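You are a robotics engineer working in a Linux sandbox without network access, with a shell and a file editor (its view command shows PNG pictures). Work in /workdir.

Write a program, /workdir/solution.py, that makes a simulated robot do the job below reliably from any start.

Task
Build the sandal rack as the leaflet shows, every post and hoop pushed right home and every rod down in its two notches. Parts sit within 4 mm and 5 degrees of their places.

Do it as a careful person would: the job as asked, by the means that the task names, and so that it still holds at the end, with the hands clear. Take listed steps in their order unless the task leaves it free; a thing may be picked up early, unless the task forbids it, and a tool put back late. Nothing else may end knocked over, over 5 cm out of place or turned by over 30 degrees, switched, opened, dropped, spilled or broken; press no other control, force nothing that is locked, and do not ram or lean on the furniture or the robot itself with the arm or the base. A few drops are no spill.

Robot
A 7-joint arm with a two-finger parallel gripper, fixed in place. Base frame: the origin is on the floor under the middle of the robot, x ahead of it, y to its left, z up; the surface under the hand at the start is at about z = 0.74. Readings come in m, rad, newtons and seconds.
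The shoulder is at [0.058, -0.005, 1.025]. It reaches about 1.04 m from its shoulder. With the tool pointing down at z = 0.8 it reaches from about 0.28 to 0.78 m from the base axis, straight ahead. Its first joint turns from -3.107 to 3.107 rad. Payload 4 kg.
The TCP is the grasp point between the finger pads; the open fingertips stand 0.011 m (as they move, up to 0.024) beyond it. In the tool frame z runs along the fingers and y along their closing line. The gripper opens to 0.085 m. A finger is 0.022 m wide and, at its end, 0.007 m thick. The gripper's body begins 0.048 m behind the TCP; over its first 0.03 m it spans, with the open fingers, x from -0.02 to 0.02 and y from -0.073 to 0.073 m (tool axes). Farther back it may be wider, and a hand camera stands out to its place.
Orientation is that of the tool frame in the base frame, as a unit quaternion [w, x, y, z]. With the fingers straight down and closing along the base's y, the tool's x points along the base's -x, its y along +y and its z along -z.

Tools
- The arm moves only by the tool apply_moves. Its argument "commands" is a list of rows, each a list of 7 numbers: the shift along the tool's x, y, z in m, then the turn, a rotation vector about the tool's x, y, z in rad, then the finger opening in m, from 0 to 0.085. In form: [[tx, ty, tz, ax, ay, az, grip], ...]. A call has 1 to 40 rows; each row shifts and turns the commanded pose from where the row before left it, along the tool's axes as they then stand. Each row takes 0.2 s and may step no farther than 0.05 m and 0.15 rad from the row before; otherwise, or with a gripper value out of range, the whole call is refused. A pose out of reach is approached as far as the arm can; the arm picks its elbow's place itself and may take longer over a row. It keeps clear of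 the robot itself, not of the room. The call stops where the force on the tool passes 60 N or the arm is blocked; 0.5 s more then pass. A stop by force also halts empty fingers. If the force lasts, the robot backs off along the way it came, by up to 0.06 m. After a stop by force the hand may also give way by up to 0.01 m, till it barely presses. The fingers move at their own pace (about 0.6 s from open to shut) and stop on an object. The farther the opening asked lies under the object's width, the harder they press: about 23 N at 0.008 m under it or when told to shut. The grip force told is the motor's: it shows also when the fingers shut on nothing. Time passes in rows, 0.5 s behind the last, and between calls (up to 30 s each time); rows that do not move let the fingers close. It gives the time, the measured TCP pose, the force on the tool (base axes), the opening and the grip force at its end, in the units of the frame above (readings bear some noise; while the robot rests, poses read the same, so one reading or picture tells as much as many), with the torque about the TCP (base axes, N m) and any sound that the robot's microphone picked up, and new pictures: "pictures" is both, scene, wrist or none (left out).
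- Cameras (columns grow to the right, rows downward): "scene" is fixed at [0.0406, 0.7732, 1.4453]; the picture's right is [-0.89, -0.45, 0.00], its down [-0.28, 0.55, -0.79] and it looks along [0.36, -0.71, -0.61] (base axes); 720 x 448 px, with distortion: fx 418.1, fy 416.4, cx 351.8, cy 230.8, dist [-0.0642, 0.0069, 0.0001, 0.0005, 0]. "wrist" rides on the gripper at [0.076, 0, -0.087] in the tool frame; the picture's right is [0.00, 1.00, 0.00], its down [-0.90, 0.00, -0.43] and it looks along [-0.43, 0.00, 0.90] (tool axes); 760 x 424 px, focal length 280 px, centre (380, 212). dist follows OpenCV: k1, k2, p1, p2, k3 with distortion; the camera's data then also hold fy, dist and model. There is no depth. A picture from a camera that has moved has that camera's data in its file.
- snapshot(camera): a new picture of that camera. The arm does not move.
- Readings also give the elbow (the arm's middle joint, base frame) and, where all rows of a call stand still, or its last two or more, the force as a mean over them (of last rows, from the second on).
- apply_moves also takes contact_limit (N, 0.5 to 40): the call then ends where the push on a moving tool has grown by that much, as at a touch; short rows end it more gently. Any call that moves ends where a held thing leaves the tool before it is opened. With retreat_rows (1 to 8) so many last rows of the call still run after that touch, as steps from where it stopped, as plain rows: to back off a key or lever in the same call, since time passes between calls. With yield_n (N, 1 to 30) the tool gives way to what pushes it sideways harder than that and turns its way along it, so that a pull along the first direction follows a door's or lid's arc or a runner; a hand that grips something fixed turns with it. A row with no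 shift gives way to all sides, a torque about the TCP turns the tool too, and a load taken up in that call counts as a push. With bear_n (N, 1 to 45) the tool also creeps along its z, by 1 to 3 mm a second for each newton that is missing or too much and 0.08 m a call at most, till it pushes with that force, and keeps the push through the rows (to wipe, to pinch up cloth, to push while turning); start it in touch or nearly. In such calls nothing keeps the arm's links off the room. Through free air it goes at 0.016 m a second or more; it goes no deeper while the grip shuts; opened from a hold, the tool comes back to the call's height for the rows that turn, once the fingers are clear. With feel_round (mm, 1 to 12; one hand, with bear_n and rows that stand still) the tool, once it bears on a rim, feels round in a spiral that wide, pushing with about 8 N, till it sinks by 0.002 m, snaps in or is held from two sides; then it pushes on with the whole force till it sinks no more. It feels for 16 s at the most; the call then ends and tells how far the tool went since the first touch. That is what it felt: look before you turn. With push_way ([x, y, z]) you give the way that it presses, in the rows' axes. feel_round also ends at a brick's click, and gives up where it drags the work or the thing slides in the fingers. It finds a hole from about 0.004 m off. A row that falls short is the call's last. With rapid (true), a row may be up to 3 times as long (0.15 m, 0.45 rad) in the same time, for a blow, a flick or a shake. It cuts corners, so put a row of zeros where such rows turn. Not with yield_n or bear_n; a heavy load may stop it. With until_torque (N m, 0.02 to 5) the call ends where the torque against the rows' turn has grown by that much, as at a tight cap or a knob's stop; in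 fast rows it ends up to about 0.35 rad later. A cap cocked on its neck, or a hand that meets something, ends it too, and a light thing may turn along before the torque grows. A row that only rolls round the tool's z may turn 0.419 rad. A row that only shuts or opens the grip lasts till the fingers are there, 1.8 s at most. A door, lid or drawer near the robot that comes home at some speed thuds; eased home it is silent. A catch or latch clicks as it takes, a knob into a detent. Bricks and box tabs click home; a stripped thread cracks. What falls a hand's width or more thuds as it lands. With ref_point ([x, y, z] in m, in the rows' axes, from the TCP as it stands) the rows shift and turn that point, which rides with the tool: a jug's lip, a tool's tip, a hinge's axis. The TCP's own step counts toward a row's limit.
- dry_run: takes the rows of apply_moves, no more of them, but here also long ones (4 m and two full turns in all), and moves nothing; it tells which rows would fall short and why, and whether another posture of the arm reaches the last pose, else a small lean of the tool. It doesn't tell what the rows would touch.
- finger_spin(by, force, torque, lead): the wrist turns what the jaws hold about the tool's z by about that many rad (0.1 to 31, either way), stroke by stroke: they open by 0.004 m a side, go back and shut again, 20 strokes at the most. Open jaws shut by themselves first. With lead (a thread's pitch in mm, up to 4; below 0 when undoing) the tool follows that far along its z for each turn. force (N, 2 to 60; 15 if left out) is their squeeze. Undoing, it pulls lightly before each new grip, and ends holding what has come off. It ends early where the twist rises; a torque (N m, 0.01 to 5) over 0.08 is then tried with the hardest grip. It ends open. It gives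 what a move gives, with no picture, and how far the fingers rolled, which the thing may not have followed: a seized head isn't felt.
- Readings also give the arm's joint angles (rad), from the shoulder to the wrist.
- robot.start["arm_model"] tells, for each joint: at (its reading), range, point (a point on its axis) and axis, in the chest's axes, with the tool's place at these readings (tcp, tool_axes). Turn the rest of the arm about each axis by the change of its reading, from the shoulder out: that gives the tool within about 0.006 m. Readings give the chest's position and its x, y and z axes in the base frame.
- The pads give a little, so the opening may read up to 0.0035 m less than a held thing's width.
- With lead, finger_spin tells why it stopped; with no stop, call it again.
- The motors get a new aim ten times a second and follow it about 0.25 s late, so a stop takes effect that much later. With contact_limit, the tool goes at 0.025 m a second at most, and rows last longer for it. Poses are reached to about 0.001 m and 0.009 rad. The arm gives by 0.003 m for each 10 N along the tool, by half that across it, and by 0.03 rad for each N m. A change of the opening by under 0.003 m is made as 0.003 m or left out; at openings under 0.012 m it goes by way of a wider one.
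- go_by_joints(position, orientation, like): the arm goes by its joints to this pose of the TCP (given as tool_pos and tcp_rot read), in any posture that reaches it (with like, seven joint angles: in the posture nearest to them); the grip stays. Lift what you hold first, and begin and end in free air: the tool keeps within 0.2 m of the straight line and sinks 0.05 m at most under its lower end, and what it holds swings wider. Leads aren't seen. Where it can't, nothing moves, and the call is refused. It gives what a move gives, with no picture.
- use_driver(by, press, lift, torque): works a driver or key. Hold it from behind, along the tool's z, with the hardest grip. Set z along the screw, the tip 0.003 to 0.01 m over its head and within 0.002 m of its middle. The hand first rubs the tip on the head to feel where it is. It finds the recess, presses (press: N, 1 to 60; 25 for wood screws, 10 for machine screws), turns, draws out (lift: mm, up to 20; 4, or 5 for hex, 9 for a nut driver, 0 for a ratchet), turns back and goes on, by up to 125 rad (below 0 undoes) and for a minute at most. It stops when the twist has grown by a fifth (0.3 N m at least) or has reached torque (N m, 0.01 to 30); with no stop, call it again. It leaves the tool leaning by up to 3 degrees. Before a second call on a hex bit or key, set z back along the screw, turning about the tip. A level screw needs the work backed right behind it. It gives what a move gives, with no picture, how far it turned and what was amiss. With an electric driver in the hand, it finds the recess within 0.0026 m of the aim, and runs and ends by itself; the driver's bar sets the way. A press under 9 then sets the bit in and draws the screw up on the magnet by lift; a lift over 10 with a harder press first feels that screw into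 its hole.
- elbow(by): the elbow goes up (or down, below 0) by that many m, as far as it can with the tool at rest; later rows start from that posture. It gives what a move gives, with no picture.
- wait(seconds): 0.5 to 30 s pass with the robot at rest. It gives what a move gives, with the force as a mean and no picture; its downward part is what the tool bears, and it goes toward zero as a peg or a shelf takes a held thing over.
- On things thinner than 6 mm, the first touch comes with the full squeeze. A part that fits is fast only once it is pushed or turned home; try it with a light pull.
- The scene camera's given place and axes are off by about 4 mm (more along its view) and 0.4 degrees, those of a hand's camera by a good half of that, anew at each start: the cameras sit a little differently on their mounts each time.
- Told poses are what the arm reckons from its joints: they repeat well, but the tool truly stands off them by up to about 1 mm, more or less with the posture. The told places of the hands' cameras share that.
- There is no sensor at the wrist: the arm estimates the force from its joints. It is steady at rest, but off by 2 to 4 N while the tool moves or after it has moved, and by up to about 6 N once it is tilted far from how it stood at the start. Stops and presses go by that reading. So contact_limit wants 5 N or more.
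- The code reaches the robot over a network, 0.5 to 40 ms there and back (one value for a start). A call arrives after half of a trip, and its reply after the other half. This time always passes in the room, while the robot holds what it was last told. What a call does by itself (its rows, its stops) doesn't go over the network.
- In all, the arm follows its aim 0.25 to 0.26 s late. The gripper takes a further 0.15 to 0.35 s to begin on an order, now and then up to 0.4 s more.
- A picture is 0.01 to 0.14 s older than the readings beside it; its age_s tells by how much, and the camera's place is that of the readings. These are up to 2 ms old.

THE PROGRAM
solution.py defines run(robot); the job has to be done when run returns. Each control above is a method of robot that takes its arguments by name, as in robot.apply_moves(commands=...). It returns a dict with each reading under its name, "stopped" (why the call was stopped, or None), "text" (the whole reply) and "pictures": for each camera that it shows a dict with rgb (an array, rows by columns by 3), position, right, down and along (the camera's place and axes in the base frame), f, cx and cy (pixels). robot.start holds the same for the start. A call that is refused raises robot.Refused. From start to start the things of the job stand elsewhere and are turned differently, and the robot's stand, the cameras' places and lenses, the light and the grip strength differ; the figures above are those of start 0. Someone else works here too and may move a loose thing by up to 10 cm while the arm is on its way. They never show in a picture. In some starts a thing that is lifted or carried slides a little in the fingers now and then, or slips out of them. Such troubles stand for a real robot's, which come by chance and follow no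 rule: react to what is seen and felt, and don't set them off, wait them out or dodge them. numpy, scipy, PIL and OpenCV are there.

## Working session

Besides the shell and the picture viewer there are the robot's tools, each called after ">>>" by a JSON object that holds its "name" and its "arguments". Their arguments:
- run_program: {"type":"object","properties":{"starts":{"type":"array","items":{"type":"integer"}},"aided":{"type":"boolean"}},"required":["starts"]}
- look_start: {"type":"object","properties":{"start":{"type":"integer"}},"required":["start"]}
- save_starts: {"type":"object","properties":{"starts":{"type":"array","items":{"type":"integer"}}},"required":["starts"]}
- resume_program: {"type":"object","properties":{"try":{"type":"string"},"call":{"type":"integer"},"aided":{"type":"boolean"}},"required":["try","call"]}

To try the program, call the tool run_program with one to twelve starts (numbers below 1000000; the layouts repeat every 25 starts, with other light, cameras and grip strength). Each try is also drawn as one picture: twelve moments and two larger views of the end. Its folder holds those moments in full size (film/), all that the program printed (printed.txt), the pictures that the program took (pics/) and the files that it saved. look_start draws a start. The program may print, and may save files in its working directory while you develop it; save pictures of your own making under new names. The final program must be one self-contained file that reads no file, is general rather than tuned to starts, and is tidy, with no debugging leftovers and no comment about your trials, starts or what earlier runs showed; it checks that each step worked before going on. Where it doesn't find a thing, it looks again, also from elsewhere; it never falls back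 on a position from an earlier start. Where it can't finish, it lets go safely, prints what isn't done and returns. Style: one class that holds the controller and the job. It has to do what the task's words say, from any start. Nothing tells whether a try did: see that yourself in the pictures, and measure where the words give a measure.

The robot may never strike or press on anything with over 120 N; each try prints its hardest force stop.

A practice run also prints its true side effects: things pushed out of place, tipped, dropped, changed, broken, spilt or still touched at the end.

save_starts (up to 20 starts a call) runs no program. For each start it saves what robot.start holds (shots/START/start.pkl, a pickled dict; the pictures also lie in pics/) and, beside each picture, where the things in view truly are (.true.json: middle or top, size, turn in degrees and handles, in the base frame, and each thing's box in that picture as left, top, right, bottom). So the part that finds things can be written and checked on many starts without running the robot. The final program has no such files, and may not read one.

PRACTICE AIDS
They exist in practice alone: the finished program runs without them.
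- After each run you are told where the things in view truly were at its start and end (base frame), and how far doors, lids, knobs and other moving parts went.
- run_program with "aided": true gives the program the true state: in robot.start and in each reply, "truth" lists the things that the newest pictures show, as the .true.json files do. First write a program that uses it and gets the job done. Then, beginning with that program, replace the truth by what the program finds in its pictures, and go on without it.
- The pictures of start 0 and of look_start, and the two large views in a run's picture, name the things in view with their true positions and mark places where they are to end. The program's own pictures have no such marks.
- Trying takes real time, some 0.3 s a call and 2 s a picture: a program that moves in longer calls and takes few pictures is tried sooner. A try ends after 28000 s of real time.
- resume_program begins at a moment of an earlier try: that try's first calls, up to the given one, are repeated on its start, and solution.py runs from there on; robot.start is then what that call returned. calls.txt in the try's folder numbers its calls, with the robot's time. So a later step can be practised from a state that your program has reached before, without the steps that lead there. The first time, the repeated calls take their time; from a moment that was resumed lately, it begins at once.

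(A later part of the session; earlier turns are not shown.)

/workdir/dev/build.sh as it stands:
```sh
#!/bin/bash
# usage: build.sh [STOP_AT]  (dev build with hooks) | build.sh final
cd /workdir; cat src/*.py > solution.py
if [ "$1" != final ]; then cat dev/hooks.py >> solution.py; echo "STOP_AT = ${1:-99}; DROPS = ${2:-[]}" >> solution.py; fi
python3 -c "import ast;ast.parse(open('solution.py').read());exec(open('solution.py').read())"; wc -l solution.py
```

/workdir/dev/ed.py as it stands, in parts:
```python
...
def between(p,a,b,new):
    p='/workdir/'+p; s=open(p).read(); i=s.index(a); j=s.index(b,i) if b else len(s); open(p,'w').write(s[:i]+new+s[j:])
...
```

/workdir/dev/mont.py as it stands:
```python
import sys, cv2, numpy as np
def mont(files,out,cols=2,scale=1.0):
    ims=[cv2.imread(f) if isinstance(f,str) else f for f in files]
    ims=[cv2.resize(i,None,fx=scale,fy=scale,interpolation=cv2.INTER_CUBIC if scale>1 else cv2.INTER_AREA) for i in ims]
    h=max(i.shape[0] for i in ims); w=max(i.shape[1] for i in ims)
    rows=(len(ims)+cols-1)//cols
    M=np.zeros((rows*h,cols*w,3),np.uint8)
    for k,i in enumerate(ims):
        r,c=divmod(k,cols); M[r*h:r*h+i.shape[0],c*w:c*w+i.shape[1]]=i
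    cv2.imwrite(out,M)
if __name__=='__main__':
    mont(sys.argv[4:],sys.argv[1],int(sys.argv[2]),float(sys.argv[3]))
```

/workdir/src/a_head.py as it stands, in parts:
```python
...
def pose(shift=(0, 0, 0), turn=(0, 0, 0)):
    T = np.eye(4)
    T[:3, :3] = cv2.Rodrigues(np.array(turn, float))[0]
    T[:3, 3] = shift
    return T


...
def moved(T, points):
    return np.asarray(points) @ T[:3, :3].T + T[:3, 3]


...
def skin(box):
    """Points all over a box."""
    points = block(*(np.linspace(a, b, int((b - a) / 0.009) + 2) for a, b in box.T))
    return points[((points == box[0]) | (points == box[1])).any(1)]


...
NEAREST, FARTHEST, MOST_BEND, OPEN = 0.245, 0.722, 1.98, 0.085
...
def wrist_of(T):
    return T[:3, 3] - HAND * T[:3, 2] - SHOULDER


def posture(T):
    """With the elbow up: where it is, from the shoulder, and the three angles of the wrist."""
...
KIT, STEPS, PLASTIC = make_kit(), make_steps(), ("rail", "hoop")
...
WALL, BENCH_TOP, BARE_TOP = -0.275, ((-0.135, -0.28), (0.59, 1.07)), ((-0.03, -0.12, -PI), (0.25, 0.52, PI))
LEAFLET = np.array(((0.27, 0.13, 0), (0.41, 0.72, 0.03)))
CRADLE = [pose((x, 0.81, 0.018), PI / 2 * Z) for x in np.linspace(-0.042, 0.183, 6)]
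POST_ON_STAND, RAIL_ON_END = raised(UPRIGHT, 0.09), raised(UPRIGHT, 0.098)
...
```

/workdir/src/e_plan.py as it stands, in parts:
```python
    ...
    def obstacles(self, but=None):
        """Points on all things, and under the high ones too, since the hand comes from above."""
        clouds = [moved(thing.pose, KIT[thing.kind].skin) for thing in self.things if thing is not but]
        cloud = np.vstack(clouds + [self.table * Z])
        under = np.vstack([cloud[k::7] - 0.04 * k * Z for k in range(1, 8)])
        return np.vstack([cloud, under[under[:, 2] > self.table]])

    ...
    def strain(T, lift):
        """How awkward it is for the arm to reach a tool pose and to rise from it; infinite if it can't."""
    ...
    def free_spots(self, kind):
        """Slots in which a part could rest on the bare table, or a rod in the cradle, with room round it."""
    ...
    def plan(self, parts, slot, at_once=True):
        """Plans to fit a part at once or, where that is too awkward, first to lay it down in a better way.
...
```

```bash
cd /workdir; cat dev/ed.py; cat dev/t48.py; cat dev/t9.py; sed -n 1,200p dev/hooks.py
```

```text
def sub(p,a,b):
    p='/workdir/'+p; s=open(p).read(); assert s.count(a)>=1,(p,a); open(p,'w').write(s.replace(a,b))
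def between(p,a,b,new):
    p='/workdir/'+p; s=open(p).read(); i=s.index(a); j=s.index(b,i) if b else len(s); open(p,'w').write(s[:i]+new+s[j:])
A,B,C,D,E,F,H='src/a_head.py','src/b_move.py','src/c_see.py','src/d_find.py','src/e_plan.py','src/f_job.py','dev/hooks.py'
"""random fallen parts: is there a plan, and by which rests does it lead?"""
from t9 import *
kind,upto=sys.argv[2],int(sys.argv[3])
def state(T): return 'E' if abs(T[2,0])>.9 else 'S' if abs(T[2,1])>.9 or kind=='post' else 'U' if T[2,2]>0 else 'D'
for st in (2,13,20):
    b=layout(st); play(b,upto); slot=b.slots[upto]; part=b.loose(kind)[0]; out=[]
    for k in range(int(sys.argv[4])):
        oth=[t for t in b.things if t is not part]
        while 1:
            T=b.bench.pose@pose((*rng.uniform((-.1,-.22),(.42,.6)),-.001),rng.uniform(-PI,PI)*Z)@rng.choice(KIT[kind].rests[1:])
            c=moved(T,KIT[kind].core)
            if np.min(b.gaps(c,oth))>.014 and c[:,1].min()>b.bench.pose[1,3]+WALL+.015 and not ((inv(b.bench.pose)@T)[:2,3]>(.3,.1)).all(): break
        part.pose=T; t=time.time(); s=f'{state(T)}{to_polar(T)[0]:.2f}'
        for it in range(5):
            p=b.plan([part],slot)
            if not p: s+=f'NONE{T[:2,3]}gap{np.min(b.gaps(c,oth))*1e3:.0f}'; break
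            s+=f'-{p.grasp.cost:.1f}-'
            if not p.spots: break
            part.pose=b.base.pose@b.placing(p.spots,p.grasp.grip,p.grasp.opening,p.cloud)[1]; s+=state(part.pose)
        out.append(s+f'({time.time()-t:.0f}s)')
    print(st,*out,flush=True)
from off import *
rng=np.random.default_rng(int(sys.argv[1]) if len(sys.argv)>1 else 0)
def layout(st):
    TT={}
    for c in('scene','wrist'):
        for t in json.load(open(f'/workdir/shots/{st}/pics/000_{c}.true.json'))['things']: TT[(t['name'],tuple(t['centre']))]=t
    b=blank(); b.things=[Record(kind=k,pose=T,failures=0) for k,T in (truepose(t) for t in TT.values() if t['name'] in('rack base','short post','side rail','shelf rod','end hoop'))]
    b.base=[t for t in b.things if t.kind=='base'][0]
    s=np.max([t.pose[:2,3] for t in b.things if t.kind=='post'],0)-(.027,.075)
    b.bench=Record(kind='rod cradle',pose=pose((*s,.74))); b.things+=[Record(kind='post stand',pose=pose((*s,.74),PI/2*Z)),b.bench]
    b.slots=[Record(step=step,kind=kind,depth=depth*MM,place=place,cost=0,part=None,tries=0) for step,(kind,depth,places) in enumerate(STEPS,2) for place in places]
    extra=dict(rod=[pose((.225,.80,.009),PI/2*Z)]+CRADLE[::-1][1:],hoop=[pose((.275+d,.82,.076),PI/2*Z) for d in(0,.05)],rail=[pose((.15,.02,.022),PI/2*Z),pose((.15,-.1,.022),PI/2*Z)],post=[])
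    b.things=[t for t in b.things if t.kind!='post']; extra['post']=[pose(turn=PI/2*Z)@pose(MM*c)@KIT['post'].rests[0] for c in STAND_HOLES]
    for k in extra: b.things+=[Record(kind=k,failures=0,pose=b.bench.pose@T) for T in extra[k][:max(0,b.missing(k))]]
    return b
def play(b,upto=20):
    out=[]
    for it in range(50):
        slot=next((s for s in b.slots[:upto] if not s.part),None)
        if not slot: return out
        p=next(filter(None,b.plans(slot)),None)
        if not p: return out+[f'FAIL {slot.kind} {[q.pose[:3,3] for q in b.loose(slot.kind)]}']
        part=p.part; T=p.tool; D=b.base.pose@b.placing(p.spots or [slot],p.grasp.grip,p.grasp.opening,p.cloud)[1]; b.forget(part); b.things.append(part)
        if p.spots: out.append(f'RELAY {part.kind}[g{p.grasp.cost:.1f} {p.cost:.1f} r{to_polar(part.pose)[0]:.2f} tilt{np.degrees(np.arccos(-T[2,2])):.0f} ->{D[:2,3]}]'); part.failures=0
        else:
            slot.part=part
            if p.cost>6: out.append(f'{slot.kind}[g{p.grasp.cost:.1f} {p.cost:.1f} tilt{np.degrees(np.arccos(-T[2,2])):.0f}]')
        part.pose=D
    return out+['FAIL loop']
if __name__=='__main__':
  for st in range(25):
    b=layout(st)
    if len(sys.argv)>1:
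        r=max((t for t in b.things if t.kind=='rail'),key=lambda t:norm(t.pose[:2,3])); r.pose=pose(0.08*unit(r.pose[:3,3]*(1,1,0)))@r.pose@pose(turn=rng.normal()*.3*Z)
    t0=time.time(); out=play(b); print(st,f'{time.time()-t0:.0f}s',*out,flush=True)


# ======== dev hooks
import pickle, time, traceback, os
np.set_printoptions(suppress=True, precision=1, linewidth=200)
LOG = dict(views=[], fits=[], events=[], truth=[])
OUT = []
def say(*a): OUT.append(' '.join(map(str, a)))
_print = print
def print(*a):
    say('PRINT', *a)
    if not str(a[0]).startswith('Not done') and OUT.count(OUT[-1]) < 3: _print(*a)
def d6(A, B): return np.r_[(A - B)[:3, 3] * 1e3, rotvec(A @ inv(B)) * 1e3].round(1).tolist()
def wrap(name, after=None, before=None):
    f = getattr(RackBuilder, name)
    def g(s, *a, **k):
        c = before(s, *a, **k) if before else None
        r = f(s, *a, **k)
        if after: after(s, c, r, *a, **k)
        return r
    setattr(RackBuilder, name, g)
def a_read(s, c, r, reply):
    s.reply = reply; s.calls = getattr(s, 'calls', -1) + 1
    p = (reply.get('pictures') or {}).get('wrist')
    if p:
        s.view.id = len(LOG['views'])
        LOG['views'].append(dict(jpg=cv2.imencode('.jpg', p['rgb'], [cv2.IMWRITE_JPEG_QUALITY, 97, cv2.IMWRITE_JPEG_SAMPLING_FACTOR, cv2.IMWRITE_JPEG_SAMPLING_FACTOR_444])[1], told=s.view.told, tool=s.view.tool, gap=s.gap, f=p['f'], centre=s.view.centre, call=s.calls,
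            held=s.held and (s.held.kind, s.held.grip), truth=reply.get('truth')))
    LOG.setdefault('joints', []).append(reply['joint angles'])
    if 'out of reach' in reply['text']: say('    SHORT', s.calls, [l for l in reply['text'].split('\n') if 'out of reach' in l][0][40:200], reply['joint angles'])
    snd = [l for l in reply['text'].split('\n') if 'sound' in l or 'heard' in l or 'microphone' in l]
    if snd: say('    SOUND', s.calls, snd)
    if reply['stopped'] and 'as was asked' not in reply['stopped']: say('    STOP', s.calls, reply['stopped'][:200], np.array(reply['joint angles']), reply['tool_pos'], reply['wrist_force'], reply['finger_gap'])
wrap('read', a_read)
def a_fit(s, c, r, part, views, play=None, start=None, riders=(), form=None):
    ev = r.evidence; r = (r.pose, r.share); s.allfits = getattr(s, 'allfits', {}); s.allfits[r[0].tobytes()] = (round(r[1], 2), int(ev))
    if not getattr(s, 'quiet', 0):
        LOG['fits'].append(dict(kind=part.kind, views=[v.id for v in views], play=play, start=c, result=r, held=part is s.held, mount=s.mount, table=s.table, riders=[(x.part.kind, x.place) for x in riders],
            things=[(t.kind, t.pose, t is part or any(x.part is t for x in riders)) for t in s.things], grip=s.held and s.held.grip))
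        say('    fit', len(LOG['fits']) - 1, part.kind, [v.id for v in views][-3:], d6(r[0], c), round(r[1], 2), ev)
wrap('fit', a_fit, lambda s, part, views, play=None, start=None, riders=(), form=None: start if start is not None else part.grip if part is s.held else part.pose)
def hush(s, *a, **k): s.quiet = getattr(s, 'quiet', 0) + 1; return s.held and s.held.grip
def a_find(s, c, r, kind, views, count, poses=None):
    s.quiet -= 1
    if count: say('  find', kind, count, [(t.pose[:3, 3] * 1e3).round().astype(int).tolist() + [float(x) for x in s.allfits[t.pose.tobytes()]] for t in r], 'views', views[0].id)
wrap('find', a_find, hush)
wrap('look_at', lambda s, c, r, place, h: say('  look_at', place * 1e3, round(s.tool[2, 3], 2)))
def a_mount(s, c, r, views): s.quiet -= 1; say('  mount', r, d6(s.mount, np.eye(4)), s.base.pose[:3, 3] * 1e3)
wrap('solve_mount', a_mount, hush)
def a_grip(s, c, r, *a):
    s.quiet -= 1
    if s.held.kind in ('post', 'rod'): return
    LOG['events'].append(dict(what='grip', kind=s.held.kind, view=s.view.id, before=c, after=s.held.grip, mount=s.mount, things=[(t.kind, t.pose) for t in s.things]))
    f = KIT[s.held.kind].feet
    if s.held.grip is not c: say('    grip v', s.view.id, d6(s.held.grip, c), 'feet', ((moved(s.held.grip, f) - moved(c, f)) * 1e3).round(1).tolist(), *s.allfits.get(s.held.grip.tobytes(), ()))
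wrap('measure_grip', a_grip, hush)
def a_probe(s, c, r, target, force, *a, **k): say('    probe', s.calls, force, 'left', (s.tool - target)[:3, 3] * 1e3, 'z', round(s.tool[2, 3] * 1e3, 1), 'F', s.reply['wrist_force'], 'stop' if s.stopped else '', 'gap', s.gap)
wrap('probe', a_probe)
def a_settle(s, c, r, target, points): say('    settle', s.calls - c, ((moved(s.tool, points) - moved(target, points)) * 1e3).round(1).tolist())
wrap('settle', a_settle, lambda s, *a: s.calls)
def a_plan(s, c, r, *a, **k):
    if k.get('twice') is False: return
    if not r: return a[0] and say('    noplan', [(p.pose[:3, 3] * 1e3).round().tolist() for p in a[0]])
    T = r.part.pose @ r.twin @ r.grasp.tool
    say('    plan', r.part.pose[:3, 3] * 1e3, 'g', r.grasp.cost, 'RELAY' * bool(r.spots), f'DRAW {r.draw[:3, 3] * 1e3}' * bool(r.draw[:3, 3].any()), r.grasp.width, 'cost', round(r.cost, 1), 'tilt', round(np.degrees(np.arccos(min(1, -T[2, 2])))), np.array(posture(T)[1]))
wrap('plan', a_plan)
def b_fill(s, slot):
    i = [x is slot for x in s.slots].index(True)
    if i >= STOP_AT: raise KeyboardInterrupt
    say('SLOT', i, slot.kind, 'call', s.calls, 'view', len(LOG['views']), 't', s.reply['time'])
wrap('take', None, b_fill)
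def a_peck(s, c, r, slot, offset):
    say('  peck', offset * 1e3, s.heights(slot) * 1e3, bool(r)); s.pecks = getattr(s, 'pecks', 0) + (not r)
wrap('peck', a_peck)
def a_rim(s, c, r, slot): say('  rim', d6(s.held.grip, c))
wrap('feel_rim', a_rim, lambda s, slot: s.held.grip)
def a_inspect(s, c, r, slot, part):
    say('  inspect', np.array(r) * 1e3)
    s.marks = getattr(s, 'marks', []) + [f'{slot.kind[:2]}{r[0] * 1e3:.1f}/{r[1] * 1e3:.1f}' + (f'[{s.pecks}]' if s.pecks else '')]; s.pecks = 0
    T = s.reply.get('truth') or []
    for t in T:
        if t['name'] == 'rack base' or t['name'].endswith(slot.kind) and norm(np.array(t['centre']) - part.pose[:3, 3]) < 0.04: say('    TRUE', t['name'], t['centre'], t['yaw'], t['tilt'], t['foot_top_z'])
wrap('inspect', a_inspect)
wrap('measure_sway', lambda s, c, r, slot, views: say('  sway', slot.sway * 1e3))
wrap('unfold', lambda s, c, r: say('  unfold', c, s.reply['joint angles']), lambda s: s.reply['joint angles'])
def a_rum(s, c, r, kind, views, place): s.quiet -= 1; LOG['events'].append(dict(what='rummage', view=-1, kind=kind, views=[v.id for v in views], place=place, mount=s.mount, table=s.table, things=[(t.kind, t.pose) for t in s.things]))
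wrap('rummage', a_rum, hush)
_send = RackBuilder.send
def dropping_send(s, poses, look=False, **k):
    """Test of the recovery: let go of the part somewhere on the way to the rack."""
    i = [not x.part for x in s.slots].index(True) if s.held else -1
    if i >= 0 and i in s.drops and len(poses) > 12 and not k:
        s.drops.remove(i); n = int(s.dice.integers(3, len(poses)))
        held, s.held = s.held, None
        steps = [inv(a) @ b for a, b in zip([s.tool] + poses, poses)][:n + 2]
        rows = [[*t[:3, 3].tolist(), *rotvec(t).tolist(), 0.05 if j >= n else 0.] for j, t in enumerate(steps)] + [[0] * 6 + [.05]]
        for j in range(0, len(rows), 40): s.read(s.robot.apply_moves(commands=rows[j:j + 40]))
        say('  DROP', i, n, len(poses), s.tool[:3, 3] * 1e3); s.held = held
        s.read(s.robot.apply_moves(commands=[[0] * 7])); return _send(s, [s.tool])
    return _send(s, poses, look, **k)
RackBuilder.send = dropping_send
def test_fill(s, slot):
    s.fills = getattr(s, 'fills', 0) + 1; say('TESTFILL', s.fills); s.marks = getattr(s, 'marks', []) + [f'held@{s.calls}']
    if s.fills == 1: raise RuntimeError('test')
    if s.fills > 4: raise KeyboardInterrupt
    s.drops = [0]; slot.place = s.place_among([slot]); s.travel(s.tool_over(slot, 0.06))
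def a_lay(s, c, r, place): say('  laid', c.pose[:3, 3] * 1e3, c.pose[2, :3].round(2).tolist(), [(t['centre'], t['tilt']) for t in s.reply.get('truth') or [] if t['name'].endswith(c.kind) and norm(t['centre'] - c.pose[:3, 3]) < 0.1])
wrap('lay_down', a_lay, lambda s, place: s.held)
def relay(s, part, rest, only=None):
    """Test set-up: lays a part down in a given rest."""
    form = KIT[part.kind]; rests, grasps = form.rests, form.grasps; end = globals()['RAIL_ON_END']
    form.rests = [rest]; globals()['RAIL_ON_END'] = rest; spots = s.free_spots(part.kind); form.rests = rests; globals()['RAIL_ON_END'] = end
    spots = [spots[k] for k in s.dice.permutation(len(spots))[:12]]
    form.grasps = list(filter(only, grasps)); plan = s.plan_grasp([part], spots, np.inf, True); form.grasps = grasps
    s.marks = getattr(s, 'marks', [])
    if not plan.part: return s.marks.append('noplan')
    s.plans = lambda slot: iter([plan]); say('  SETUP', plan.grasp.cost, plan.grasp.width)
    try: s.take(s.next_slot(part.kind)); s.marks.append(f'g{plan.grasp.cost:.1f}>{part.pose[2, :3]}')
    except RuntimeError as e: s.marks.append(str(e)); s.held and s.lay_aside(); s.take_stock()
    del s.plans
_build = RackBuilder.build
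def test_rests(s):
    s.unfold(); s.take_stock(); R = KIT['rail'].rests; P = KIT['post'].rests
    a, b = sorted(s.loose('rail'), key=lambda p: norm(p.pose[:2, 3] - (.5, -.45)))[:2]
    relay(s, a, RAIL_ON_END); relay(s, a, R[2]); relay(s, a, R[2], lambda g: 8 <= g.cost < 9 and abs(g.frame[2, 0]) > .9)
    relay(s, b, RAIL_ON_END); relay(s, b, R[1])
    p = s.loose('post')[0]; relay(s, p, P[0]); relay(s, p, P[1]); relay(s, p, P[1], lambda g: g.cost == 9)
    for q in s.loose('rail') + s.loose('post'): q.failures = 0 if q is a or q is b or q is p else 25
    _build(s)
def run(robot):
    t0 = time.time(); s = RackBuilder(robot)
    s.dice = np.random.default_rng(int(robot.start['pictures']['wrist']['rgb'].sum())); s.drops = [int(s.dice.choice(g)) for g in DROPS]
    if DROPS == [[-1]]: s.slots = s.slots[18:] * 3; RackBuilder.fill = test_fill
    if DROPS == [[-2]]: RackBuilder.build = test_rests
    try: s.build(); s.finish()
    except KeyboardInterrupt: pass
    except BaseException: say(traceback.format_exc()); print(traceback.format_exc()[-200:])
    print('filled', sum(bool(x.part) for x in s.slots), 'calls', s.calls, 'views', len(LOG['views']), 'real', round(time.time() - t0), 'cpu', round(time.process_time()), *getattr(s, 'marks', []))
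    open('trace.txt', 'w').write('\n'.join(OUT) + '\n'); pickle.dump(LOG, open('log.pkl', 'wb'))
```

```bash
cd /workdir/dev; cat > tt.py <<'EOF'
from ed import *
between(E,'    def free_spots','    def plan(self','''    def free_spots(self, kind):
        """Slots in which a part could rest on the bare table, or a rod in the cradle; best with room, off the edge."""
        others = KDTree(np.vstack([self.obstacles(but=self.bench), moved(self.bench.pose, skin(LEAFLET))])[:, :2])
        rests, found = KIT[kind].rests + [RAIL_ON_END] * (kind == "rail"), []
        for rest in rests:
            spots = [pose((x, y, 0), yaw * Z) @ rest for x, y, yaw in self.random.uniform(*BARE_TOP, (1000, 3))]
            spots = self.bench.pose @ (CRADLE if kind == "rod" else spots)
            room = np.minimum([others.query(moved(T, KIT[kind].core)[:, :2])[0].min() for T in spots], 0.08)
            costs = 5.4 - 30 * room + 15 * np.maximum(0.1 - (spots - self.bench.pose)[:, 0, 3], 0)
            found += [Record(kind=kind, pose=spots[k], place=inv(self.base.pose) @ spots[k], depth=0.03, failures=0,
                             cost=costs[k])
                      for k in np.argsort(-room.clip(0, 0.045))[:120 // len(rests)] if room[k] > 0.025]
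        return found

''')
between(E,'    @staticmethod\n    def strain','        margins =','''    def strain(self, T, lift):
        """How awkward it is for the arm to reach a tool pose and to rise from it; infinite if it can't.

        A part never sits in the fingers quite as planned, so the limits are a little wider once it is held.
        """
        reach, ease = [norm(wrist_of(T) + height * Z) for height in (0, lift)], 0.05 * bool(self.held)
        if max(NEAREST - min(reach), max(reach) - FARTHEST) > ease / 10 or T[2, 2] > ease - 0.45:
            return np.inf
        twist, bend, roll = posture(T)[1]
        if max(abs(twist) - 1.7, 0.2 - bend, bend + 1.5 * lift - MOST_BEND, abs(roll) - 2.6) > ease:
            return np.inf
''')
EOF
python3 tt.py; cd ..; dev/build.sh; cd dev; cat off.py; nproc
export OMP_NUM_THREADS=1
(python3 t9.py > /tmp/a0.txt 2>&1 &) ; (python3 t9.py 1 > /tmp/a1.txt 2>&1 &); sleep 400; cat /tmp/a0.txt /tmp/a1.txt
```

```text
1569 solution.py
import sys,pickle,time,json
sys.path.insert(0,'/workdir/dev')
from mont import mont
import glob
exec(''.join(open(f).read() for f in sorted(glob.glob('/workdir/src/[a-y]_*.py'))))
np.set_printoptions(suppress=True,precision=2,linewidth=170)
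CAMT=np.eye(4); CAMT[:3,3]=[0.0757,0,-0.0872]; CAMT[:3,:3]=Rotation.from_matrix(np.array([[0,1,0],[-0.9027,0,-0.4303],[-0.4303,0,0.9027]]).T).as_matrix()
def mkview(w,gap=0.085,held=None):
    T=np.eye(4); T[:3,:3]=Rotation.from_matrix(np.array([w['right'],w['down'],w['along']]).T).as_matrix(); T[:3,3]=w['position']
    im=cv2.GaussianBlur(w['rgb'].astype(np.float32),(0,0),0.7)
    return Record(told=T,tool=T@inv(CAMT),image=im,level=float(np.median(im)),f=w['f'],centre=np.array([w['cx'],w['cy']])-0.5,size=np.array(im.shape[1::-1]),gap=gap,held=held)
def blank():
    b=RackBuilder.__new__(RackBuilder); b.mount=np.eye(4); b.things=[]; b.held=None; b.random=np.random.default_rng(0); b.table=0.74; b.bench=Record(kind='rod cradle',pose=pose((.36,-.47,.74))); b.missed=[]; b.slots=[]; b.lost_at={k:[] for k in KIT}; return b
def draw(b,parts,view,scale=2,held=False,crop=None):
    im=cv2.resize(np.clip(view.image*min(2,120/view.level),0,255).astype(np.uint8)[:,:,::-1],None,fx=scale,fy=scale,interpolation=cv2.INTER_CUBIC); A=[]
    for part,T in parts:
        e=b.edge_profiles(part,view.tool@T if held else T,view,3)
        if not e: continue
        o,w=b.nearest_edges(e.strength); A.append(e.spots)
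        for s,oo,ww in zip(e.spots,o,w): cv2.circle(im,tuple(np.round((s+0.5)*scale-0.5).astype(int).tolist()),1,(0,255,255) if ww>0.25 and abs(oo)<1 else (0,0,255),-1)
    if crop and A:
        c=(np.vstack(A).mean(0)*scale).astype(int); x=np.clip(c[0]-crop[0]//2,0,im.shape[1]-crop[0]); y=np.clip(c[1]-crop[1]//2,0,im.shape[0]-crop[1]); im=im[y:y+crop[1],x:x+crop[0]]
    return im
def truepose(t):
    k={'rack base':'base','short post':'post','side rail':'rail','shelf rod':'rod','end hoop':'hoop'}[t['name']]
    c=np.array(t['centre'],float); yaw=np.radians(t['yaw']+(90 if k in('rail','hoop') else 0))
    if k=='base': c[2]=0.74
    if k=='hoop': c[2]=t['foot_top_z'][1]-0.008
    return k,(pose(c)@UPRIGHT if k=='post' else pose(c,(0,0,yaw)))
2
0 14s RELAY rail[g3.0 9.2 r0.83 tilt30 ->[ 0.52 -0.49]] RELAY rod[g7.8 11.5 r0.59 tilt0 ->[0.5  0.29]]
1 13s RELAY rail[g3.0 8.3 r0.81 tilt30 ->[ 0.5  -0.45]] RELAY rod[g7.8 12.9 r0.58 tilt0 ->[0.45 0.34]]
2 11s rail[g2.6 7.1 tilt36] RELAY rod[g7.8 12.5 r0.66 tilt0 ->[0.5  0.34]]
3 11s RELAY rod[g7.8 11.6 r0.66 tilt0 ->[0.55 0.34]]
4 11s RELAY rod[g7.8 11.4 r0.65 tilt0 ->[0.5  0.39]]
5 14s RELAY rail[g3.0 8.3 r0.81 tilt30 ->[ 0.47 -0.36]] RELAY rod[g7.8 11.3 r0.58 tilt0 ->[0.4  0.34]]
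6 12s RELAY rod[g7.8 12.3 r0.62 tilt0 ->[0.5  0.34]]
7 13s RELAY rail[g3.0 8.4 r0.82 tilt30 ->[ 0.52 -0.31]] RELAY rod[g7.8 11.3 r0.65 tilt0 ->[0.5  0.39]]
8 14s RELAY rail[g3.0 8.4 r0.82 tilt30 ->[ 0.52 -0.47]] RELAY rod[g7.8 11.4 r0.58 tilt0 ->[0.45 0.34]]
9 14s RELAY rail[g3.0 9.0 r0.79 tilt30 ->[ 0.55 -0.51]] RELAY rod[g7.8 12.2 r0.55 tilt0 ->[0.45 0.29]]
10 11s RELAY rod[g7.8 12.1 r0.66 tilt0 ->[0.55 0.34]]
11 14s RELAY rail[g3.2 10.0 r0.87 tilt32 ->[ 0.48 -0.5 ]] RELAY rod[g7.8 12.4 r0.53 tilt0 ->[0.45 0.24]]
12 12s rail[g0.8 7.3 tilt48] RELAY rod[g7.8 11.4 r0.62 tilt0 ->[0.5  0.34]]
13 14s RELAY rail[g3.4 11.0 r0.90 tilt38 ->[ 0.53 -0.4 ]] RELAY rod[g7.8 12.5 r0.62 tilt0 ->[0.5  0.34]]
14 12s RELAY rod[g7.8 11.5 r0.62 tilt0 ->[0.5  0.34]]
15 15s RELAY rail[g2.7 7.3 r0.78 tilt19 ->[ 0.56 -0.43]] RELAY rod[g7.8 12.6 r0.62 tilt0 ->[0.5  0.34]]
16 8s
17 12s RELAY rod[g7.8 11.8 r0.55 tilt0 ->[0.45 0.29]]
18 10s RELAY rod[g7.8 12.3 r0.68 tilt0 ->[0.45 0.44]]
19 11s rail[g4.6 8.7 tilt36] RELAY rod[g7.8 12.5 r0.55 tilt0 ->[0.45 0.29]]
20 11s RELAY rod[g7.8 12.7 r0.65 tilt0 ->[0.5  0.39]]
21 11s RELAY rod[g7.8 12.4 r0.55 tilt0 ->[0.45 0.29]]
22 11s RELAY rod[g7.8 11.7 r0.58 tilt0 ->[0.4  0.34]]
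23 7s rail[g0.8 7.1 tilt48]
24 12s RELAY rod[g7.8 12.6 r0.65 tilt0 ->[0.5  0.39]]
0 14s RELAY rail[g4.0 11.7 r0.91 tilt40 ->[ 0.57 -0.52]] RELAY rod[g7.8 11.5 r0.59 tilt0 ->[0.5  0.29]]
1 14s RELAY rail[g4.0 11.2 r0.89 tilt40 ->[ 0.49 -0.5 ]] RELAY rod[g7.8 12.9 r0.58 tilt0 ->[0.45 0.34]]
2 13s RELAY rail[g3.2 9.9 r0.87 tilt32 ->[ 0.6  -0.49]] RELAY rod[g7.8 12.5 r0.66 tilt0 ->[0.5  0.34]]
3 11s RELAY rod[g7.8 11.6 r0.66 tilt0 ->[0.55 0.34]]
4 11s RELAY rod[g7.8 11.4 r0.65 tilt0 ->[0.5  0.39]]
5 14s RELAY rail[g4.0 10.9 r0.89 tilt40 ->[ 0.47 -0.36]] RELAY rod[g7.8 11.3 r0.58 tilt0 ->[0.4  0.34]]
6 14s rail[g2.8 10.2 tilt48] RELAY rod[g7.8 12.3 r0.62 tilt0 ->[0.5  0.34]]
7 13s RELAY rail[g4.0 11.5 r0.90 tilt40 ->[ 0.6  -0.41]] RELAY rod[g7.8 11.3 r0.65 tilt0 ->[0.5  0.39]]
8 15s RELAY rail[g4.0 11.6 r0.90 tilt40 ->[ 0.53 -0.4 ]] RELAY rod[g7.8 11.4 r0.58 tilt0 ->[0.45 0.34]]
9 13s RELAY rail[g4.0 10.4 r0.87 tilt30 ->[ 0.47 -0.49]] RELAY rod[g7.8 12.2 r0.55 tilt0 ->[0.45 0.29]]
10 11s RELAY rod[g7.8 12.1 r0.66 tilt0 ->[0.55 0.34]]
11 34s RELAY rail[g14.8 25.5 r0.95 tilt48 ->[ 0.48 -0.5 ]] RELAY rod[g7.8 12.4 r0.53 tilt0 ->[0.45 0.24]]
12 14s RELAY rail[g3.3 14.4 r0.98 tilt50 ->[ 0.49 -0.58]] RELAY rod[g7.8 11.4 r0.62 tilt0 ->[0.5  0.34]]
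13 14s RELAY rail[g6.6 20.2 r0.98 tilt52 ->[ 0.56 -0.51]] RELAY rod[g7.8 12.5 r0.62 tilt0 ->[0.5  0.34]]
14 12s RELAY rod[g7.8 11.5 r0.62 tilt0 ->[0.5  0.34]]
15 14s RELAY rail[g3.2 9.7 r0.86 tilt32 ->[ 0.51 -0.51]] RELAY rod[g7.8 12.6 r0.62 tilt0 ->[0.5  0.34]]
16 8s RELAY rail[g3.4 10.2 r0.91 tilt38 ->[ 0.49 -0.47]]
17 11s rail[g2.6 6.6 tilt36] RELAY rod[g7.8 11.8 r0.55 tilt0 ->[0.45 0.29]]
18 10s RELAY rod[g7.8 12.3 r0.68 tilt0 ->[0.45 0.44]]
19 13s RELAY rail[g5.6 14.1 r0.98 tilt46 ->[ 0.53 -0.48]] RELAY rod[g7.8 12.5 r0.55 tilt0 ->[0.45 0.29]]
20 11s rail[g0.8 8.6 tilt48] RELAY rod[g7.8 12.7 r0.65 tilt0 ->[0.5  0.39]]
21 12s rail[g0.8 8.2 tilt48] RELAY rod[g7.8 12.4 r0.55 tilt0 ->[0.45 0.29]]
22 12s RELAY rod[g7.8 11.7 r0.58 tilt0 ->[0.4  0.34]]
23 9s RELAY rail[g6.6 19.1 r1.02 tilt52 ->[ 0.53 -0.29]]
24 10s RELAY rod[g7.8 12.6 r0.65 tilt0 ->[0.5  0.39]]
```

```bash
cd /workdir/dev; export OMP_NUM_THREADS=1
(timeout 560 python3 t48.py 1 rail 13 8 > /tmp/a0.txt 2>&1 &) ; (timeout 280 python3 t48.py 1 post 10 8 > /tmp/a1.txt 2>&1;  timeout 280 python3 t48.py 1 hoop 18 6 > /tmp/a2.txt 2>&1) ; sleep 5; cat /tmp/a0.txt /tmp/a1.txt /tmp/a2.txt
```

```text
2 S0.68-2.6-E-0.6-(12s) S0.67-6.8-E-0.6-(25s) S0.98NONE[ 0.79 -0.66]gap75(23s) S0.33-8.2-S-6.6-E-0.6-(44s) S0.73-2.6-E-0.6-(15s) S0.62-2.2-S-2.6-E-0.6-(25s) S0.44-14.8-U-0.2-(23s) S0.93NONE[ 0.74 -0.64]gap24(25s)
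13 D0.38-3.8-E-0.6-(3s) D0.65-3.8-E-0.6-(3s) S0.28-3.8-E-2.6-(29s) S0.65-2.0-S-2.6-E-0.8-U-0.0-(60s) S0.82-5.6-E-4.0-E-0.6-(33s) D0.86-2.6-E-0.6-(2s) S0.90-2.8-E-0.6-(29s) D0.62-2.2-D-2.6-E-0.6-(29s)
20 D0.86-3.8-E-0.6-(2s) D0.55-4.6-E-0.6-(2s) S0.29-3.8-E-0.6-(30s) S0.29-3.6-E-0.8-(31s) S0.72-8.2-S-2.6-E-0.8-(37s) S0.22-3.8-E-0.6-(2s) D0.62-2.6-E-0.6-(2s) S0.87-2.6-E-0.8-(29s)
2 S0.86-3.0-E-0.0-(3s) S0.37-9.0-E-0.0-(2s) S0.33-9.0-E-0.0-(2s) S0.62-3.0-E-0.0-(6s) S0.94-4.8-E-0.0-(2s) S0.30-9.0-E-0.0-(2s) S0.93-4.8-E-0.0-(2s) S0.91NONE[ 0.83 -0.49]gap132(113s)
13 S0.51-4.6-E-0.0-(3s) S0.62-3.0-E-0.0-(2s) S0.65-3.0-E-0.0-(2s) S0.74-3.0-E-0.0-(3s) S0.67-4.6-E-0.0-(5s) S0.86-3.0-E-0.0-(3s) S0.58-3.0-E-0.0-(4s) S0.26-9.0-E-0.0-(2s)
2 S0.68-3.6-U-0.6-(1s) S0.33-3.0-S-3.6-U-0.0-(14s) S0.73-3.6-U-0.0-(1s) S0.85-3.6-U-0.0-(1s) S0.62-3.2-S-3.6-U-0.0-(15s) S0.76-3.2-S-3.6-U-0.0-(15s)
13 S0.65-3.2-S-3.6-U-0.0-(18s) S0.61-3.6-U-0.0-(1s) S0.28-3.2-S-3.6-U-0.0-(19s) S0.65-3.6-U-0.0-(1s) S0.86NONE[ 0.78 -0.48]gap187(15s) S0.90NONE[ 0.66 -0.67]gap177(18s)
20 S0.59-3.0-S-3.6-U-0.0-(14s) S0.86-3.4-S-3.6-U-0.0-(21s) S0.55-3.6-U-0.0-(1s) S0.93-3.6-S-3.6-U-0.0-(20s) S0.49-3.0-S-3.6-U-0.0-(17s) S0.76-3.2-S-3.6-U-0.0-(21s)
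```

>>> {"name": "run_program", "arguments": {"starts": [5025,112,24,5024], "aided": true}}

```text
start 5025: the program ran to its end; ended at 1631 s after 459 calls; force stops 0; side effects: none; picture: runs/031_start5025/film.png
truly, at the start (base frame, m): rack base middle [0.52, -0.15, 0.755], turned -83.0 degrees; short post middle [0.333, -0.445, 0.806], turned -90.0 degrees; short post middle [0.333, -0.495, 0.806], turned -90.0 degrees; short post middle [0.333, -0.545, 0.806], turned -90.0 degrees; short post middle [0.333, -0.595, 0.806], turned -90.0 degrees; side rail middle [0.33, -0.255, 0.762], turned 4.0 degrees; side rail middle [0.647, -0.448, 0.762], turned 104.0 degrees; shelf rod middle [0.318, 0.29, 0.758], turned -90.0 degrees; shelf rod middle [0.363, 0.29, 0.758], turned -90.0 degrees; shelf rod middle [0.408, 0.29, 0.758], turned -90.0 degrees; short post middle [0.387, -0.445, 0.806], turned -90.0 degrees; short post middle [0.387, -0.495, 0.806], turned -90.0 degrees; short post middle [0.387, -0.545, 0.806], turned -90.0 degrees; short post middle [0.387, -0.595, 0.806], turned -90.0 degrees; side rail middle [0.542, -0.538, 0.762], turned -101.0 degrees; side rail middle [0.553, -0.669, 0.762], turned 127.0 degrees
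truly, at the end (base frame, m): rack base middle [0.519, -0.15, 0.755], turned -83.0 degrees; short post middle [0.454, -0.319, 0.805], turned -54.0 degrees; short post middle [0.416, -0.001, 0.805], turned -61.0 degrees; short post middle [0.585, 0.019, 0.805], turned -38.0 degrees; short post middle [0.585, 0.019, 0.929], turned -60.0 degrees; side rail middle [0.539, -0.309, 0.867], turned 97.0 degrees; side rail middle [0.539, -0.309, 0.991], turned 97.0 degrees; shelf rod middle [0.52, -0.15, 1.008], turned 97.0 degrees; shelf rod middle [0.571, -0.145, 1.008], turned 97.0 degrees; shelf rod middle [0.471, -0.157, 0.884], turned 97.0 degrees; short post middle [0.623, -0.299, 0.805], turned -83.0 degrees; short post middle [0.624, -0.299, 0.929], turned -68.0 degrees; short post middle [0.455, -0.319, 0.929], turned -38.0 degrees; short post middle [0.416, -0.002, 0.929], turned -29.0 degrees; side rail middle [0.5, 0.009, 0.867], turned -83.0 degrees; side rail middle [0.501, 0.009, 0.991], turned -83.0 degrees
Setback: a post slipped out of the fingers.
Setback: a rod slipped out of the fingers.
Setback: a rail slipped out of the fingers.
The rack is built.
filled 20 calls 459 views 242 real 1575 cpu 330 po0.6/0.2 po0.2/-0.1 po0.2/0.0 po0.2/-0.4 ra0.2/-0.3 ra0.2/0.1 ro1.6/1.2 ro0.7/0.1 ro2.3/0.2 po0.9/0.5 po0.4/-0.2 po0.4/-0.1 po0.5/-0.1 ra0.1/0.3 ra0.2/-0.1 ro2.6/0.8 ro1.5/0.2 ro1.8/0.2 ho0.4/0.4 ho1.2/-0.1

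start 112: the program ran to its end; ended at 1294 s after 399 calls; force stops 0; side effects: none; picture: runs/031_start112/film.png
truly, at the start (base frame, m): rack base middle [0.472, -0.082, 0.755], turned 177.0 degrees; short post middle [0.333, -0.395, 0.806], turned -90.0 degrees; short post middle [0.333, -0.445, 0.806], turned -90.0 degrees; short post middle [0.333, -0.495, 0.806], turned -90.0 degrees; short post middle [0.333, -0.545, 0.806], turned -90.0 degrees; side rail middle [0.427, -0.336, 0.762], turned -93.0 degrees; side rail middle [0.645, -0.533, 0.762], turned -87.0 degrees; shelf rod middle [0.266, 0.323, 0.749], turned -94.0 degrees; shelf rod middle [0.364, 0.34, 0.758], turned -90.0 degrees; shelf rod middle [0.409, 0.34, 0.758], turned -90.0 degrees; short post middle [0.387, -0.395, 0.806], turned -90.0 degrees; short post middle [0.387, -0.445, 0.806], turned -90.0 degrees; short post middle [0.387, -0.495, 0.806], turned -90.0 degrees; short post middle [0.387, -0.545, 0.806], turned -90.0 degrees; side rail middle [0.601, -0.433, 0.762], turned -116.0 degrees; side rail middle [0.712, -0.617, 0.762], turned 81.0 degrees
truly, at the end (base frame, m): rack base middle [0.471, -0.082, 0.755], turned 177.0 degrees; short post middle [0.627, -0.174, 0.805], turned -47.0 degrees; short post middle [0.308, -0.16, 0.929], turned -48.0 degrees; short post middle [0.635, -0.004, 0.929], turned -47.0 degrees; short post middle [0.315, 0.01, 0.805], turned -47.0 degrees; side rail middle [0.312, -0.075, 0.867], turned 178.0 degrees; side rail middle [0.63, -0.089, 0.991], turned 177.0 degrees; shelf rod middle [0.474, -0.032, 0.884], turned 178.0 degrees; shelf rod middle [0.47, -0.082, 0.884], turned 177.0 degrees; shelf rod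 middle [0.468, -0.132, 0.884], turned 178.0 degrees; short post middle [0.635, -0.004, 0.805], turned -39.0 degrees; short post middle [0.316, 0.01, 0.929], turned -69.0 degrees; short post middle [0.627, -0.174, 0.929], turned -48.0 degrees; short post middle [0.308, -0.16, 0.805], turned -36.0 degrees; side rail middle [0.631, -0.089, 0.867], turned 177.0 degrees; side rail middle [0.312, -0.075, 0.991], turned 177.0 degrees
The rack is built.
filled 20 calls 399 views 189 real 1230 cpu 140 po0.3/0.4 po0.1/0.8 po0.1/-0.6 po0.3/0.1 ra0.3/-0.5 ra0.3/-0.0 ro0.2/-1.3 ro0.6/-0.2 ro2.5/0.1 po0.3/0.2 po0.7/0.4 po0.6/1.0 po0.6/0.0 ra0.5/-0.4 ra1.1/0.2 ro1.6/0.3 ro1.0/-1.0 ro0.3/-1.5 ho0.2/-0.3 ho1.6/0.4

start 24: the program ran to its end; ended at 1607 s after 464 calls; force stops 0; side effects: none; picture: runs/031_start24/film.png
truly, at the start (base frame, m): rack base middle [0.498, -0.016, 0.755], turned 91.0 degrees; short post middle [0.333, -0.345, 0.806], turned -90.0 degrees; short post middle [0.333, -0.395, 0.806], turned -90.0 degrees; short post middle [0.333, -0.445, 0.806], turned -90.0 degrees; short post middle [0.333, -0.495, 0.806], turned -90.0 degrees; side rail middle [0.464, -0.279, 0.762], turned 99.0 degrees; side rail middle [0.656, -0.389, 0.762], turned 104.0 degrees; shelf rod middle [0.283, 0.426, 0.749], turned -93.0 degrees; shelf rod middle [0.363, 0.39, 0.758], turned -90.0 degrees; shelf rod middle [0.408, 0.39, 0.758], turned -90.0 degrees; short post middle [0.387, -0.345, 0.806], turned -90.0 degrees; short post middle [0.387, -0.395, 0.806], turned -90.0 degrees; short post middle [0.387, -0.445, 0.806], turned -90.0 degrees; short post middle [0.387, -0.495, 0.806], turned -90.0 degrees; side rail middle [0.661, -0.198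, 0.762], turned -171.0 degrees; side rail middle [0.507, -0.528, 0.762], turned 37.0 degrees
truly, at the end (base frame, m): rack base middle [0.498, -0.015, 0.755], turned 91.0 degrees; short post middle [0.41, 0.144, 0.805], turned -16.0 degrees; short post middle [0.415, -0.176, 0.805], turned -21.0 degrees; short post middle [0.585, -0.173, 0.929], turned -67.0 degrees; short post middle [0.41, 0.144, 0.929], turned 1.0 degrees; side rail middle [0.495, 0.145, 0.867], turned 91.0 degrees; side rail middle [0.495, 0.146, 0.991], turned 91.0 degrees; shelf rod middle [0.548, -0.013, 0.884], turned 91.0 degrees; shelf rod middle [0.498, -0.014, 0.884], turned 91.0 degrees; shelf rod middle [0.448, -0.014, 0.884], turned 91.0 degrees; short post middle [0.58, 0.146, 0.805], turned -44.0 degrees; short post middle [0.585, -0.173, 0.805], turned -67.0 degrees; short post middle [0.415, -0.176, 0.929], turned -22.0 degrees; short post middle [0.58, 0.147, 0.929], turned -55.0 degrees; side rail middle [0.5, -0.175, 0.867], turned -89.0 degrees; side rail middle [0.5, -0.174, 0.991], turned 91.0 degrees
Setback: a rod slipped out of the fingers.
Setback: a hoop slipped out of the fingers.
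The rack is built.
filled 20 calls 464 views 231 real 1547 cpu 275 po0.2/0.9 po0.1/0.2 po0.3/0.1 po0.0/-0.1 ra0.3/0.1 ra0.3/-0.1 ro0.9/0.4 ro0.4/-0.1 ro0.6/-0.4 po0.2/0.6 po0.4/0.2 po0.2/0.3 po0.3/0.7 ra0.1/-0.2 ra0.6/0.0 ro0.2/0.3 ro0.6/-0.3 ro1.0/-0.1 ho1.1/0.2 ho0.4/0.7

start 5024: the program ran to its end; ended at 1688 s after 463 calls; force stops 0; side effects: none; picture: runs/031_start5024/film.png
truly, at the start (base frame, m): rack base middle [0.498, -0.016, 0.755], turned 91.0 degrees; short post middle [0.333, -0.345, 0.806], turned -90.0 degrees; short post middle [0.333, -0.395, 0.806], turned -90.0 degrees; short post middle [0.333, -0.445, 0.806], turned -90.0 degrees; short post middle [0.333, -0.495, 0.806], turned -90.0 degrees; side rail middle [0.464, -0.279, 0.762], turned 99.0 degrees; side rail middle [0.656, -0.389, 0.762], turned 104.0 degrees; shelf rod middle [0.283, 0.426, 0.749], turned -93.0 degrees; shelf rod middle [0.363, 0.39, 0.758], turned -90.0 degrees; shelf rod middle [0.408, 0.39, 0.758], turned -90.0 degrees; short post middle [0.387, -0.345, 0.806], turned -90.0 degrees; short post middle [0.387, -0.395, 0.806], turned -90.0 degrees; short post middle [0.387, -0.445, 0.806], turned -90.0 degrees; short post middle [0.387, -0.495, 0.806], turned -90.0 degrees; side rail middle [0.661, -0.198, 0.762], turned -171.0 degrees; side rail middle [0.507, -0.528, 0.762], turned 37.0 degrees
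truly, at the end (base frame, m): rack base middle [0.497, -0.016, 0.755], turned 91.0 degrees; short post middle [0.586, -0.174, 0.805], turned -66.0 degrees; short post middle [0.586, -0.174, 0.929], turned -66.0 degrees; side rail middle [0.494, 0.144, 0.867], turned 91.0 degrees; side rail middle [0.494, 0.144, 0.991], turned 91.0 degrees; shelf rod middle [0.548, -0.016, 0.884], turned 91.0 degrees; shelf rod middle [0.498, -0.017, 0.884], turned 91.0 degrees; short post middle [0.416, -0.178, 0.805], turned -21.0 degrees; short post middle [0.579, 0.146, 0.929], turned -57.0 degrees; side rail middle [0.501, -0.176, 0.867], turned -89.0 degrees; side rail middle [0.501, -0.176, 0.991], turned 91.0 degrees; shelf rod middle [0.547, -0.016, 1.008], turned 91.0 degrees; shelf rod middle [0.498, -0.016, 1.008], turned 91.0 degrees; shelf rod middle [0.448, -0.018, 1.008], turned 91.0 degrees; end hoop middle [0.501, -0.176, 1.033], turned -89.0 degrees; end hoop middle [0.494, 0.144, 1.033], turned -89.0 degrees
Setback: a rail slipped out of the fingers.
Setback: a rod slipped out of the fingers.
Setback: a rail slipped out of the fingers.
Setback: a rod slipped out of the fingers.
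The rack is built.
filled 20 calls 463 views 249 real 1692 cpu 390 po0.6/0.6 po0.3/-0.2 po0.2/-0.4 po0.3/-0.7 ra0.5/-0.1 ra0.2/-0.3 ro2.3/1.6 ro2.4/-0.1 ro0.8/-0.3 po0.3/0.3 po0.2/-0.3 po0.4/0.4 po0.4/0.0 ra0.5/-0.3 ra0.4/-0.0 ro1.0/-0.0 ro2.1/0.5 ro2.2/0.4 ho0.7/-0.0 ho1.4/1.1
```

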